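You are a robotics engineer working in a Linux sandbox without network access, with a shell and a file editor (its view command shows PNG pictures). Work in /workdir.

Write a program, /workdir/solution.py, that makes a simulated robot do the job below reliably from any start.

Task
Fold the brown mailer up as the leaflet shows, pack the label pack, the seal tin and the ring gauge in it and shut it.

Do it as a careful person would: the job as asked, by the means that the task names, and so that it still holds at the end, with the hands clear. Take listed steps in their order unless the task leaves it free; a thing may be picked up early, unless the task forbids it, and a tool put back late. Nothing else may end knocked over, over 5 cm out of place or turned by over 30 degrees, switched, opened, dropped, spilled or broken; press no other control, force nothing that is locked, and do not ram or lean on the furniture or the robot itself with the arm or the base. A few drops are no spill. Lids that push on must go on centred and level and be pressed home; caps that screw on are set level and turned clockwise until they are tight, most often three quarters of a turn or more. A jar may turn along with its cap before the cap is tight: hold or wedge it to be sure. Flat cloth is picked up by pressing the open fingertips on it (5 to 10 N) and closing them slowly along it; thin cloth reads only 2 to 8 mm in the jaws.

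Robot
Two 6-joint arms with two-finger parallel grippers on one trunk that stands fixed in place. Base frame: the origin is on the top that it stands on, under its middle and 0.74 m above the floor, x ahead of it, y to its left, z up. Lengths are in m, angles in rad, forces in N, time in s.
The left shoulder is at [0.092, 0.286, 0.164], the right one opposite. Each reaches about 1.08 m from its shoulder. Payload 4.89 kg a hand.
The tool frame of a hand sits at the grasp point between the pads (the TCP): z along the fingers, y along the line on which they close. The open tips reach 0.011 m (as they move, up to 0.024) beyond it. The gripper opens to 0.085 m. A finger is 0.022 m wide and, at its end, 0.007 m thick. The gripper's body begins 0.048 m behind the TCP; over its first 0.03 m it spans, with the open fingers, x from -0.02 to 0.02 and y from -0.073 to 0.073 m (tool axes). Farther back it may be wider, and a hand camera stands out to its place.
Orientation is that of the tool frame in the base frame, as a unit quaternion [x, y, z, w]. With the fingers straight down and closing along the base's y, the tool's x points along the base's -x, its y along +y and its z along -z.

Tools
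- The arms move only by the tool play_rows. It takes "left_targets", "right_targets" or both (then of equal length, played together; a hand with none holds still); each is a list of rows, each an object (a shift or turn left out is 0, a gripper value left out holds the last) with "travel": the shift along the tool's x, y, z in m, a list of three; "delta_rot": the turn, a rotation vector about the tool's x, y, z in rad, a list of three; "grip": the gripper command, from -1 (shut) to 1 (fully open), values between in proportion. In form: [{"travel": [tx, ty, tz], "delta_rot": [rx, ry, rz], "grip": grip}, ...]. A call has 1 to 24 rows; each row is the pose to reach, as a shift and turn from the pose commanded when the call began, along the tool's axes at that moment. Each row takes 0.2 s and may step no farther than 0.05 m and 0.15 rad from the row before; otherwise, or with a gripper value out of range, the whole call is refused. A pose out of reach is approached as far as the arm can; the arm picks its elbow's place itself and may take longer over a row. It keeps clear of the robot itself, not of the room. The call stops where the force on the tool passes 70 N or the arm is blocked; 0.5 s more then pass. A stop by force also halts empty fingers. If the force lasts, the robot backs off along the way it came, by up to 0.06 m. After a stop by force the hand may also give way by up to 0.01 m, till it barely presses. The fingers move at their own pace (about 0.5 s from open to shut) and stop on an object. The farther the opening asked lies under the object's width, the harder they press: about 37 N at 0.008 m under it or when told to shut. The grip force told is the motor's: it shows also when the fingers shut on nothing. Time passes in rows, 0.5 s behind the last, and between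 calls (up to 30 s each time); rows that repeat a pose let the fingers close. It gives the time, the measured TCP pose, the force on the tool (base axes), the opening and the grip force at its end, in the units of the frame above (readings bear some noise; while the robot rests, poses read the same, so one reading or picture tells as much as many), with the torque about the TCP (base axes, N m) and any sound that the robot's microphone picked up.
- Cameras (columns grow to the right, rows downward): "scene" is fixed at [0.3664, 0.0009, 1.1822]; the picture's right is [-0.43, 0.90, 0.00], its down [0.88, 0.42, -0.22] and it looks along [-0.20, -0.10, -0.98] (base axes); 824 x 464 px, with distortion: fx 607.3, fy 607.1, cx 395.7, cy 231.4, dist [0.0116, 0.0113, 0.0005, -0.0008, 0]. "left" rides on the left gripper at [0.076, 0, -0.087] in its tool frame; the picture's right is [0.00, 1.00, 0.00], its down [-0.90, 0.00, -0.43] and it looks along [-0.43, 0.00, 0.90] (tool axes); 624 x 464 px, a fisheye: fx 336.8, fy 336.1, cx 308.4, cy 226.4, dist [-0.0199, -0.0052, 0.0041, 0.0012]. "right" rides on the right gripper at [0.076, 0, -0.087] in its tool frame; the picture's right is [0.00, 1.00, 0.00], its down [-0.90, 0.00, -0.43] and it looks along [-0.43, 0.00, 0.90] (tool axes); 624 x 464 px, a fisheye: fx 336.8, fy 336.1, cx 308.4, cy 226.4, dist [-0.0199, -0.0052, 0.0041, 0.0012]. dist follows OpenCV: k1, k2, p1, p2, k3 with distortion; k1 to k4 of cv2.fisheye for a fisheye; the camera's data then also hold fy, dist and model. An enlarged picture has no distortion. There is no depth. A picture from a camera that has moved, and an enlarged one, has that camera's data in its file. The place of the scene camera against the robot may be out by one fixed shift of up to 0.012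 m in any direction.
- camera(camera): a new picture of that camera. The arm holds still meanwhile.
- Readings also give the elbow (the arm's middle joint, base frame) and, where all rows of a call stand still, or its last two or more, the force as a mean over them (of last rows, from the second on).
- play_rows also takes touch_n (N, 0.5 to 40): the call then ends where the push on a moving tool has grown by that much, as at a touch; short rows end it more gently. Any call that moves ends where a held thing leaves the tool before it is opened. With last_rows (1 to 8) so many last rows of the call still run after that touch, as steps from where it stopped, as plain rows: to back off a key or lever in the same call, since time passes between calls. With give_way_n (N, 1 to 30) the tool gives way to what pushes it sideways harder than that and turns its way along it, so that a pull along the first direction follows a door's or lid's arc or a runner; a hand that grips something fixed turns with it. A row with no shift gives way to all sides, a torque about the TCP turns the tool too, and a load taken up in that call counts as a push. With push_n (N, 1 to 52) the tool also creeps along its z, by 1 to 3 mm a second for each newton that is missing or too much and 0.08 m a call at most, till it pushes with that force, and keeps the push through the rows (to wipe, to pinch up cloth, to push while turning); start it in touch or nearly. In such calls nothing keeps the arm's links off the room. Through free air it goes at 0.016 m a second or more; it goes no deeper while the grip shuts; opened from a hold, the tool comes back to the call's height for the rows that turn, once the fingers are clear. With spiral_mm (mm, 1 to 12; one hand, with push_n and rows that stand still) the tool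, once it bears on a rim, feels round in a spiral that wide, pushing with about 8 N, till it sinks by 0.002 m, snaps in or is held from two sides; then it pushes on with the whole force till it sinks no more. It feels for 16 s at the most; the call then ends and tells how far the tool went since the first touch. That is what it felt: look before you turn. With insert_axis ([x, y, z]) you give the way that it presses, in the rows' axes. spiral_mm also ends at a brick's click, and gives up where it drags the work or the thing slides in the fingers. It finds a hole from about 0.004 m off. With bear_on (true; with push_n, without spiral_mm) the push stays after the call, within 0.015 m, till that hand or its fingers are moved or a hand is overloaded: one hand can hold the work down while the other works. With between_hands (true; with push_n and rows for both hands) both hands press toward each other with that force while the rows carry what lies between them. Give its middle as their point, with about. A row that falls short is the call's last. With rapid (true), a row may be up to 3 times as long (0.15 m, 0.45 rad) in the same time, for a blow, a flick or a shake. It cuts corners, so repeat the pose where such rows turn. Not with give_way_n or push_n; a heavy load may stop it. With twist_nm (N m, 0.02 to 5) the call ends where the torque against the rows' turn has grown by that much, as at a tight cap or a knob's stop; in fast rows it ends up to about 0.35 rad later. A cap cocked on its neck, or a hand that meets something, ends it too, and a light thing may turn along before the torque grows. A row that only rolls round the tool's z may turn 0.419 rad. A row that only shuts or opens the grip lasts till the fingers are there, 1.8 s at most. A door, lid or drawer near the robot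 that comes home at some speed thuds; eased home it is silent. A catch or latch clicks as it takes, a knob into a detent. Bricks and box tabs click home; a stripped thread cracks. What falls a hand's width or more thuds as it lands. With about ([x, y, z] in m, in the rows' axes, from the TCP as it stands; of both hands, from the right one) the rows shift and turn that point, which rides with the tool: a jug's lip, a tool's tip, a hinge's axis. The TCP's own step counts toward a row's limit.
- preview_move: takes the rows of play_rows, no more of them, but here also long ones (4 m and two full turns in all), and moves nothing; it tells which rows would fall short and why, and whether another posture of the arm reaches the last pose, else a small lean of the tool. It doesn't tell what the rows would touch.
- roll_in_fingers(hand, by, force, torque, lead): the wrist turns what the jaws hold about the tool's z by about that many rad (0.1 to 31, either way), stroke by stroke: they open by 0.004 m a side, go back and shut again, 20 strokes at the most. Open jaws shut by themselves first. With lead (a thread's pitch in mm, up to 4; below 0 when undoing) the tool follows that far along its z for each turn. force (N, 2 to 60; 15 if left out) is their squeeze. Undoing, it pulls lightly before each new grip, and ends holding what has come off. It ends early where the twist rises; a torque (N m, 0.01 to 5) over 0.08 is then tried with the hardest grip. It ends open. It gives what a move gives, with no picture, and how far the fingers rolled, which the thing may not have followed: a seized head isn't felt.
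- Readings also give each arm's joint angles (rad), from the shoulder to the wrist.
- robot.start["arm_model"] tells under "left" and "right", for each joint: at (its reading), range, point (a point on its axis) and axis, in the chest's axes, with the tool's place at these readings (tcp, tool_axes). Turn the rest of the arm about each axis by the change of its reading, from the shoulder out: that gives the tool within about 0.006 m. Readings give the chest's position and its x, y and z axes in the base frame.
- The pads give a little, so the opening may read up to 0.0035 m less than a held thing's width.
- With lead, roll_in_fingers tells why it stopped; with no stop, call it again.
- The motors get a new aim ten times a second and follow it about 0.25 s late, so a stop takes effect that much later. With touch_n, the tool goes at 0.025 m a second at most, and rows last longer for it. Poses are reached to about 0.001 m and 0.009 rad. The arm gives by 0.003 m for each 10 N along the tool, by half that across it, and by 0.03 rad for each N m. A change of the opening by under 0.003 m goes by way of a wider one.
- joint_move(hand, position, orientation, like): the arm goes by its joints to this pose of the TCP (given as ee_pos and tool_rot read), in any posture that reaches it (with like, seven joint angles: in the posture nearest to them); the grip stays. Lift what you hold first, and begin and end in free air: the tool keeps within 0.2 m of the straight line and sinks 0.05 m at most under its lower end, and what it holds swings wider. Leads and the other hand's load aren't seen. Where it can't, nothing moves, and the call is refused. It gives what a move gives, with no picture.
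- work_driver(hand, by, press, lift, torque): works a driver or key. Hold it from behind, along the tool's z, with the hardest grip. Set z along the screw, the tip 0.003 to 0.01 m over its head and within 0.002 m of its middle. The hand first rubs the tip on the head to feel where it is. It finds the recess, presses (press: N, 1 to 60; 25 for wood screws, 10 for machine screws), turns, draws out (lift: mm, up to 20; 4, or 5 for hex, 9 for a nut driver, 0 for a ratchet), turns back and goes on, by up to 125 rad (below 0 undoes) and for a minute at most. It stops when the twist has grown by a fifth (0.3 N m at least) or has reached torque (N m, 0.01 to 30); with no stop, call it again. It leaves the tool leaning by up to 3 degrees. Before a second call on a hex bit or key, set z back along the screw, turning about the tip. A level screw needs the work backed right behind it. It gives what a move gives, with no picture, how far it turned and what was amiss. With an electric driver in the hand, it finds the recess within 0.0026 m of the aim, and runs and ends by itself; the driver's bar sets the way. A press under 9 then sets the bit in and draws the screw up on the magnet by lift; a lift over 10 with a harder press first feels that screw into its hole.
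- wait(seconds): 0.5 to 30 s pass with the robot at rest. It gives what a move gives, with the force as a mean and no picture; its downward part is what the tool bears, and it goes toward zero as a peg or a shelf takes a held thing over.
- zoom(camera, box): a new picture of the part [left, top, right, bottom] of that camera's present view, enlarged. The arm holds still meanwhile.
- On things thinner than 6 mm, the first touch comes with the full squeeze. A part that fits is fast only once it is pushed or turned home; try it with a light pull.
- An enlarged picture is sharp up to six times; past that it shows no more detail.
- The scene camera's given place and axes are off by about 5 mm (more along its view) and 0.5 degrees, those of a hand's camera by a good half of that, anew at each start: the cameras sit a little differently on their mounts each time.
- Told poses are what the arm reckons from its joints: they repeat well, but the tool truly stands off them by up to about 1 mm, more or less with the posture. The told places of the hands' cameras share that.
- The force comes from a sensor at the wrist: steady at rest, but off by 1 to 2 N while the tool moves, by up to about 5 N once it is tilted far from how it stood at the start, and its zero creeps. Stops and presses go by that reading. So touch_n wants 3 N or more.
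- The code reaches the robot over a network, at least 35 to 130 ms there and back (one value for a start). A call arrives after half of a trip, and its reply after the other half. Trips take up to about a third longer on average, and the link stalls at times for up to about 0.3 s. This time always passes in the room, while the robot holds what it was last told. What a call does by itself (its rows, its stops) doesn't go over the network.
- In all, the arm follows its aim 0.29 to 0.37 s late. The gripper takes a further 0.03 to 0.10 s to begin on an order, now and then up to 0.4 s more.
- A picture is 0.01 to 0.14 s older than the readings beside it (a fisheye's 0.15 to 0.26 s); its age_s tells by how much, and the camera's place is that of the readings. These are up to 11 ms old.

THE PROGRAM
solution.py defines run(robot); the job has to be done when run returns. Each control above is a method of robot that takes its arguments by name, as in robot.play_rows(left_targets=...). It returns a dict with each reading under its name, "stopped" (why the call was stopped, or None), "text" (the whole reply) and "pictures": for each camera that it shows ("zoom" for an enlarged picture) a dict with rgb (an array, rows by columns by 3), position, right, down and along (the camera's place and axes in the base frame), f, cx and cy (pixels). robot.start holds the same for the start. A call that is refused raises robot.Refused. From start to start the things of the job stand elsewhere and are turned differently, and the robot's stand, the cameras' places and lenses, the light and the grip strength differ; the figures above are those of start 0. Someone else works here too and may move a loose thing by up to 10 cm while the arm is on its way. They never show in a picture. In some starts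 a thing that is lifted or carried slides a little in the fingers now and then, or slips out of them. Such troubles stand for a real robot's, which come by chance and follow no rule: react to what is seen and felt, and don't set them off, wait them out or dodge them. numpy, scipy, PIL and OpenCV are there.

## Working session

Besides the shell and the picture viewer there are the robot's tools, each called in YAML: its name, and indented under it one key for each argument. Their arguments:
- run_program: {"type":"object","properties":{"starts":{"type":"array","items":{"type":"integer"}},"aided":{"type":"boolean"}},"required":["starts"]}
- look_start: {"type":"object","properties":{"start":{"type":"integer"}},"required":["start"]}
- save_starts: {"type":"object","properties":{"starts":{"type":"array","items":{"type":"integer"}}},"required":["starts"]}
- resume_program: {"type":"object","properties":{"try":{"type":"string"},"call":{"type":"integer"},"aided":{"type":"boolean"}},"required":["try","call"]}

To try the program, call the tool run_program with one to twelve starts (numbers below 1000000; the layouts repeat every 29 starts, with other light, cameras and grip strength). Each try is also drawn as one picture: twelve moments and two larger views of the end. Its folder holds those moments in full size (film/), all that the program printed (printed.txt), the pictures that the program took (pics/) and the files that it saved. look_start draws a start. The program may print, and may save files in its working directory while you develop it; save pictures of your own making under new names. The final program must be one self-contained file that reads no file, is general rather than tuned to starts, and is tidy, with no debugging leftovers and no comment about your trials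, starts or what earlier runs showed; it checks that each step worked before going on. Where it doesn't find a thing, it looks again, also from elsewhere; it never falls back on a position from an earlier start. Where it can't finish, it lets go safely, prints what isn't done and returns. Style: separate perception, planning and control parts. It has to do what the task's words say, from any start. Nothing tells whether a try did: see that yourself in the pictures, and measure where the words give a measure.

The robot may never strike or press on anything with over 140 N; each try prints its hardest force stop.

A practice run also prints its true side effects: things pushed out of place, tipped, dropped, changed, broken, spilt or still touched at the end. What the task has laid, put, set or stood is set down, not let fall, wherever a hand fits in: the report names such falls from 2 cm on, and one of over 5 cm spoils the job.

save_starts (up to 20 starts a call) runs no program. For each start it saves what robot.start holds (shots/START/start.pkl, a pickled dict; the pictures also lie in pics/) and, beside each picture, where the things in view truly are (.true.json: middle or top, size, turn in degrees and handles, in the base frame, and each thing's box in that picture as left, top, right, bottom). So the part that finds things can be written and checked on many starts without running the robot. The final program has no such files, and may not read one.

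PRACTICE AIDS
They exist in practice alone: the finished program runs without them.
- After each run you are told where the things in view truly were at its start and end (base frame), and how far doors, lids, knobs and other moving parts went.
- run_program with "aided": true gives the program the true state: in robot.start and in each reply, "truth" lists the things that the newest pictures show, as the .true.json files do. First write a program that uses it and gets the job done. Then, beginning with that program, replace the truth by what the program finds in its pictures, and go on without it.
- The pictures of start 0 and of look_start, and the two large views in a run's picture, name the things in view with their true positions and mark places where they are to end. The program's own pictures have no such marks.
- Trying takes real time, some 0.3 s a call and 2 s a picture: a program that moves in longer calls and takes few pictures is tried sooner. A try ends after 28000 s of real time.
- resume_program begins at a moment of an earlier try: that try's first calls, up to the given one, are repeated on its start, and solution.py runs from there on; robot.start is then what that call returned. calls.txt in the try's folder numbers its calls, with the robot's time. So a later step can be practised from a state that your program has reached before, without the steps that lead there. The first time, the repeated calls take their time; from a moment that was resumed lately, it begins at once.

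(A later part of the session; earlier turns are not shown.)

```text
truly, parts that move: brown mailer left front ear turns from 90 (shut) to 0 (open) degrees: -0 at the start, -12.4 to 155 on the way, 89.5 at the end; brown mailer left inner wall turns from 90 (shut) to 0 (open) degrees: 0 at the start, 0 to 106.5 on the way, 98.7 at the end; brown mailer left wall top turns from 90 (shut) to 0 (open) degrees: 0 at the start, -0.8 to 91.9 on the way, 80.6 at the end; brown mailer left outer wall turns from 90 (shut) to 0 (open) degrees: -0 at the start, -0 to 90.4 on the way, 89.7 at the end; brown mailer front wall turns from 90 (shut) to 0 (open) degrees: 0 at the start, 0 to 142.3 on the way, 88.8 at the end; brown mailer left back ear turns from 90 (shut) to 0 (open) degrees: 0 at the start, -12.4 to 152.3 on the way, 89.5 at the end; brown mailer right front ear turns from 90 (shut) to 0 (open) degrees: -0 at the start, -12.4 to 155.7 on the way, 89.5 at the end; brown mailer right outer wall turns from 90 (shut) to 0 (open) degrees: -0 at the start, -0 to 90.4 on the way, 89.7 at the end
The mailer is folded, packed and shut.

start 1010: the program ran to its end; ended at 1075 s after 469 calls; force stops 0; side effects: none; picture: runs/055_start1010/film.png
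truly, at the start (base frame, m): brown mailer middle [0.171, 0.26, 0.002], turned 85.0 degrees; label pack middle [0.111, -0.127, 0.008], turned -70.0 degrees; brown mailer inside top [0.167, 0.261, 0.003], turned 85.0 degrees; seal tin middle [0.157, 0.612, 0.008], turned -169.0 degrees; ring gauge middle [0.299, 0.478, 0.008], turned -73.0 degrees; brown mailer left front ear middle [0.251, 0.139, 0.002], turned to -0.0 degrees (shut 90.0, open 0.0); brown mailer left inner wall middle [0.156, 0.061, 0.002], turned to 0.0 degrees (shut 90.0, open 0.0); brown mailer left wall top middle [0.158, 0.097, 0.002], turned to 0.0 degrees (shut 90.0, open 0.0); brown mailer left outer wall middle [0.161, 0.134, 0.002], turned to -0.0 degrees (shut 90.0, open 0.0); brown mailer front wall middle [0.261, 0.253, 0.002], turned to 0.0 degrees (shut 90.0, open 0.0)
truly, at the end (base frame, m): brown mailer middle [0.338, 0.001, 0.002], turned 89.0 degrees; brown mailer right wall top middle [0.339, 0.092, 0.069], turned to 80.6 degrees (shut 90.0, open 0.0); brown mailer right outer wall middle [0.339, 0.095, 0.035], turned to 89.7 degrees (shut 90.0, open 0.0); brown mailer right inner wall middle [0.339, 0.088, 0.037], turned to 98.7 degrees (shut 90.0, open 0.0); brown mailer lid middle [0.338, 0.001, 0.066], turned to 91.3 degrees (shut 90.0, open 0.0); brown mailer front wall middle [0.395, 0.001, 0.035], turned to 88.9 degrees (shut 90.0, open 0.0); brown mailer tuck flap middle [0.392, 0.001, 0.034], turned to 88.4 degrees (shut 90.0, open 0.0); brown mailer left wall top middle [0.337, -0.089, 0.069], turned to 79.8 degrees (shut 90.0, open 0.0); brown mailer left front ear middle [0.369, -0.089, 0.034], turned to 89.5 degrees (shut 90.0, open 0.0); brown mailer left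 lid wing middle [0.336, -0.08, 0.041], turned to 92.1 degrees (shut 90.0, open 0.0); brown mailer left outer wall middle [0.337, -0.092, 0.035], turned to 89.7 degrees (shut 90.0, open 0.0); brown mailer left inner wall middle [0.337, -0.085, 0.037], turned to 99.5 degrees (shut 90.0, open 0.0); brown mailer back wall middle [0.282, 0.002, 0.035], turned to 91.1 degrees (shut 90.0, open 0.0)
truly, parts that move: brown mailer left front ear turns from 90 (shut) to 0 (open) degrees: -0 at the start, -10.7 to 159.1 on the way, 89.5 at the end; brown mailer left inner wall turns from 90 (shut) to 0 (open) degrees: 0 at the start, 0 to 109.3 on the way, 99.5 at the end; brown mailer left wall top turns from 90 (shut) to 0 (open) degrees: 0 at the start, -0.9 to 91.9 on the way, 79.8 at the end; brown mailer left outer wall turns from 90 (shut) to 0 (open) degrees: -0 at the start, -0 to 90.4 on the way, 89.7 at the end; brown mailer front wall turns from 90 (shut) to 0 (open) degrees: 0 at the start, 0 to 141.6 on the way, 88.9 at the end; brown mailer right front ear turns from 90 (shut) to 0 (open) degrees: -0 at the start, -10.7 to 158.6 on the way, 89.8 at the end; brown mailer right outer wall turns from 90 (shut) to 0 (open) degrees: -0 at the start, -0.1 to 90.4 on the way, 89.7 at the end; brown mailer right wall top turns from 90 (shut) to 0 (open) degrees: 0 at the start, -0.9 to 92.9 on the way, 80.6 at the end
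The mailer is folded, packed and shut.

start 1011: the program ran to its end; ended at 994 s after 398 calls; force stops 0; side effects: none; picture: runs/055_start1011/film.png
truly, at the start (base frame, m): brown mailer middle [0.251, -0.017, 0.002], turned 69.0 degrees; label pack middle [0.251, -0.439, 0.008], turned 82.0 degrees; brown mailer inside top [0.248, -0.016, 0.003], turned 69.0 degrees; seal tin middle [0.168, 0.269, 0.008], turned -92.0 degrees; ring gauge middle [0.26, 0.265, 0.008], turned -96.0 degrees; brown mailer right inner wall middle [0.323, 0.17, 0.002], turned to 0.0 degrees (shut 90.0, open 0.0); brown mailer right front ear middle [0.375, 0.058, 0.002], turned to -0.0 degrees (shut 90.0, open 0.0); brown mailer right wall top middle [0.31, 0.136, 0.002], turned to 0.0 degrees (shut 90.0, open 0.0); brown mailer right outer wall middle [0.297, 0.101, 0.002], turned to -0.0 degrees (shut 90.0, open 0.0)
truly, at the end (base frame, m): brown mailer middle [0.376, 0.001, 0.002], turned 90.0 degrees; brown mailer right wall top middle [0.377, 0.091, 0.069], turned to 80.3 degrees (shut 90.0, open 0.0); brown mailer right outer wall middle [0.377, 0.094, 0.035], turned to 89.7 degrees (shut 90.0, open 0.0); brown mailer right inner wall middle [0.377, 0.087, 0.037], turned to 99.0 degrees (shut 90.0, open 0.0); brown mailer lid middle [0.376, 0.001, 0.067], turned to 90.5 degrees (shut 90.0, open 0.0); brown mailer left wall top middle [0.376, -0.089, 0.069], turned to 80.1 degrees (shut 90.0, open 0.0); brown mailer front wall middle [0.433, 0.0, 0.035], turned to 88.9 degrees (shut 90.0, open 0.0); brown mailer tuck flap middle [0.43, 0.0, 0.035], turned to 89.1 degrees (shut 90.0, open 0.0); brown mailer left lid wing middle [0.375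, -0.08, 0.042], turned to 92.3 degrees (shut 90.0, open 0.0); brown mailer left outer wall middle [0.376, -0.093, 0.035], turned to 89.7 degrees (shut 90.0, open 0.0); brown mailer left inner wall middle [0.376, -0.086, 0.037], turned to 99.2 degrees (shut 90.0, open 0.0); brown mailer back wall middle [0.32, 0.001, 0.035], turned to 91.1 degrees (shut 90.0, open 0.0)
truly, parts that move: brown mailer right inner wall turns from 90 (shut) to 0 (open) degrees: 0 at the start, 0 to 110 on the way, 99 at the end; brown mailer right front ear turns from 90 (shut) to 0 (open) degrees: -0 at the start, -15.8 to 157.9 on the way, 89.8 at the end; brown mailer right wall top turns from 90 (shut) to 0 (open) degrees: 0 at the start, -1 to 92.7 on the way, 80.3 at the end; brown mailer right outer wall turns from 90 (shut) to 0 (open) degrees: -0 at the start, -0 to 90.4 on the way, 89.7 at the end; brown mailer left front ear turns from 90 (shut) to 0 (open) degrees: -0 at the start, -15.8 to 157 on the way, 89.5 at the end; brown mailer left inner wall turns from 90 (shut) to 0 (open) degrees: 0 at the start, 0 to 109.7 on the way, 99.2 at the end; brown mailer left wall top turns from 90 (shut) to 0 (open) degrees: 0 at the start, -0.9 to 91.4 on the way, 80.1 at the end; brown mailer front wall turns from 90 (shut) to 0 (open) degrees: 0 at the start, 0 to 143.6 on the way, 88.9 at the end
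The mailer is folded, packed and shut.
```

```bash
cd /workdir; ls runs/055_start1000 runs/055_start1000/film; ls runs/055_start1000/pics | tail -8; python3 - <<'E'
import cv2,numpy as np,glob
t=[]
for s in range(1001,1012):
    im=cv2.imread(f'/workdir/runs/055_start{s}/film.png'); h,w=im.shape[:2]
    c=cv2.resize(im[int(h*.6):,w//2:],(400,250)); cv2.putText(c,str(s),(4,18),0,.6,(0,255,255),2); t.append(c)
t.append(np.zeros_like(t[0]))
cv2.imwrite('/workdir/view/ends055.png',np.vstack([np.hstack(t[i:i+4]) for i in (0,4,8)]))
E
```

```text
runs/055_start1000:
calls.txt
film
film.png
pics
printed.txt
solution.py

runs/055_start1000/film:
00_0s.png
01_29s.png
02_70s.png
03_96s.png
04_128s.png
05_160s.png
06_212s.png
07_266s.png
08_333s.png
09_427s.png
10_567s.png
11_728s.png
408_left.json
408_left.png
410_right.json
410_right.png
412_left.json
412_left.png
414_right.json
414_right.png
```

View /workdir/view/ends055.png

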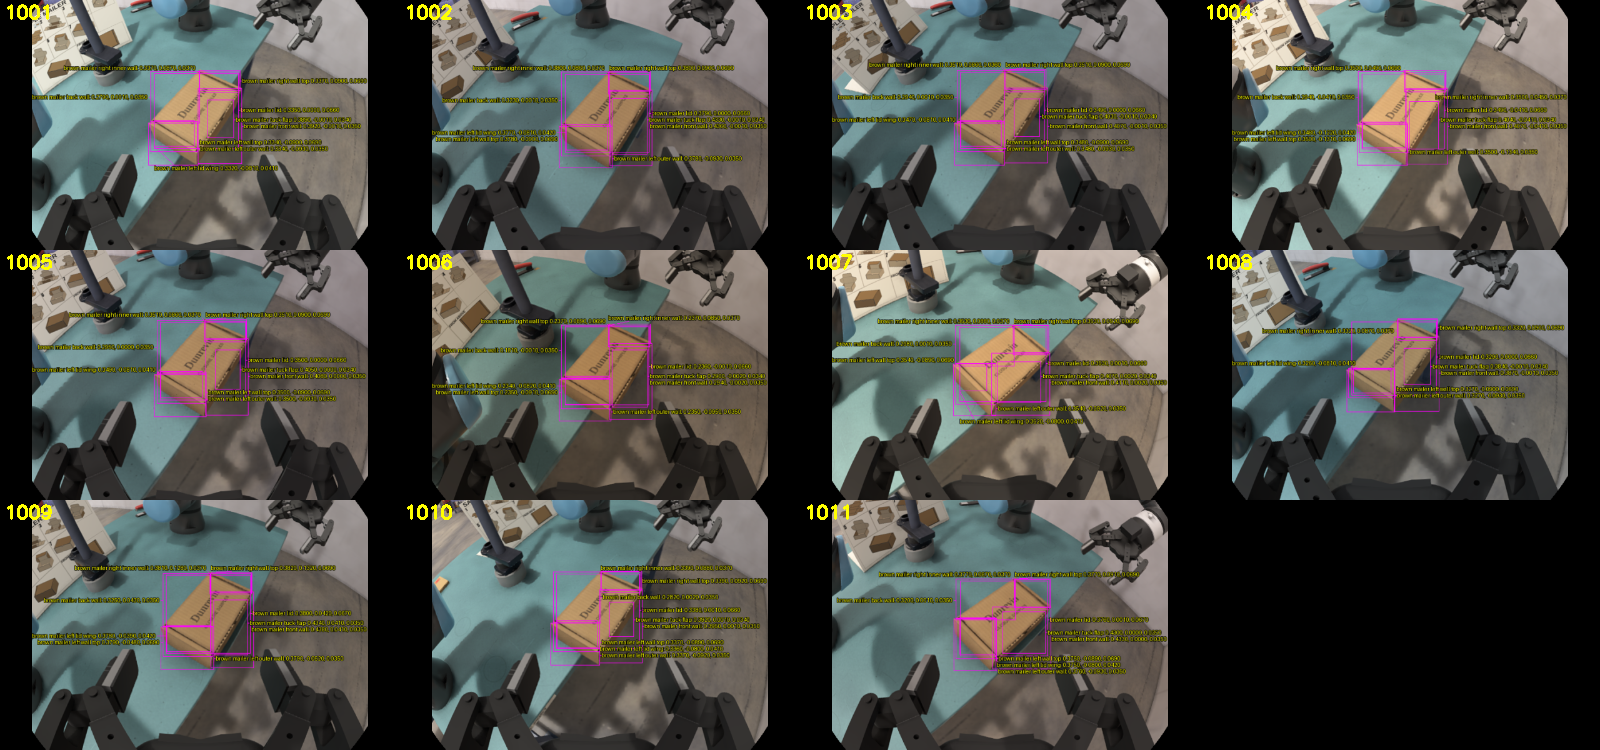

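View /workdir/runs/055_start1000/film.png

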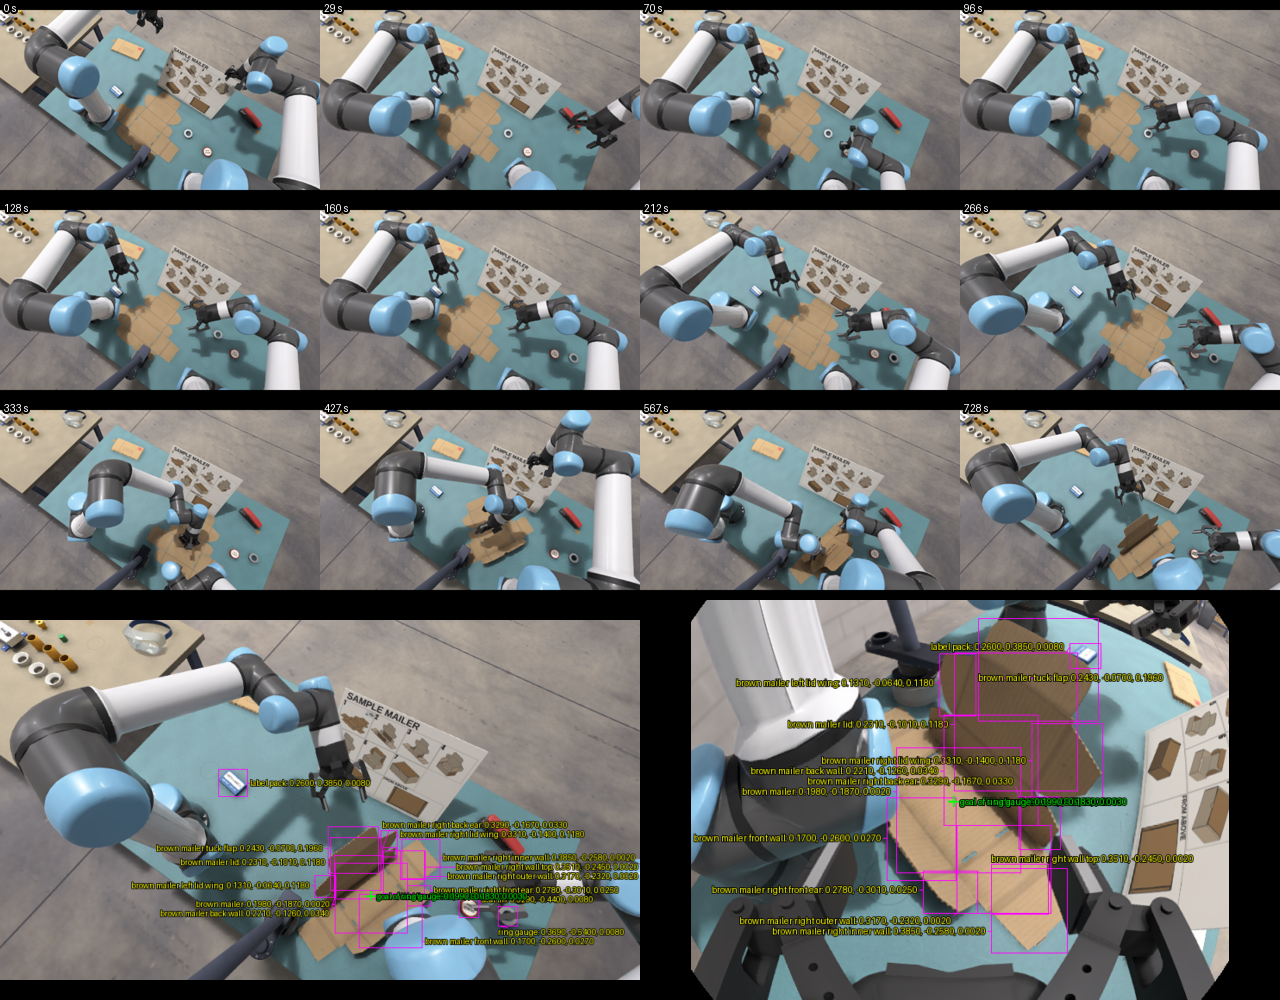

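```bash
cd /workdir && cmp solution.py bak/solution_055.py && echo same && wc -l solution.py src/*.py
```

```text
same
  2383 solution.py
   398 src/a_model.py
   430 src/b_perception.py
   346 src/c2_keys.py
   261 src/c_plan.py
   156 src/d_control.py
   776 src/e_job.py
   205 src/y_dev.py
    19 src/z_run.py
  4974 total
```

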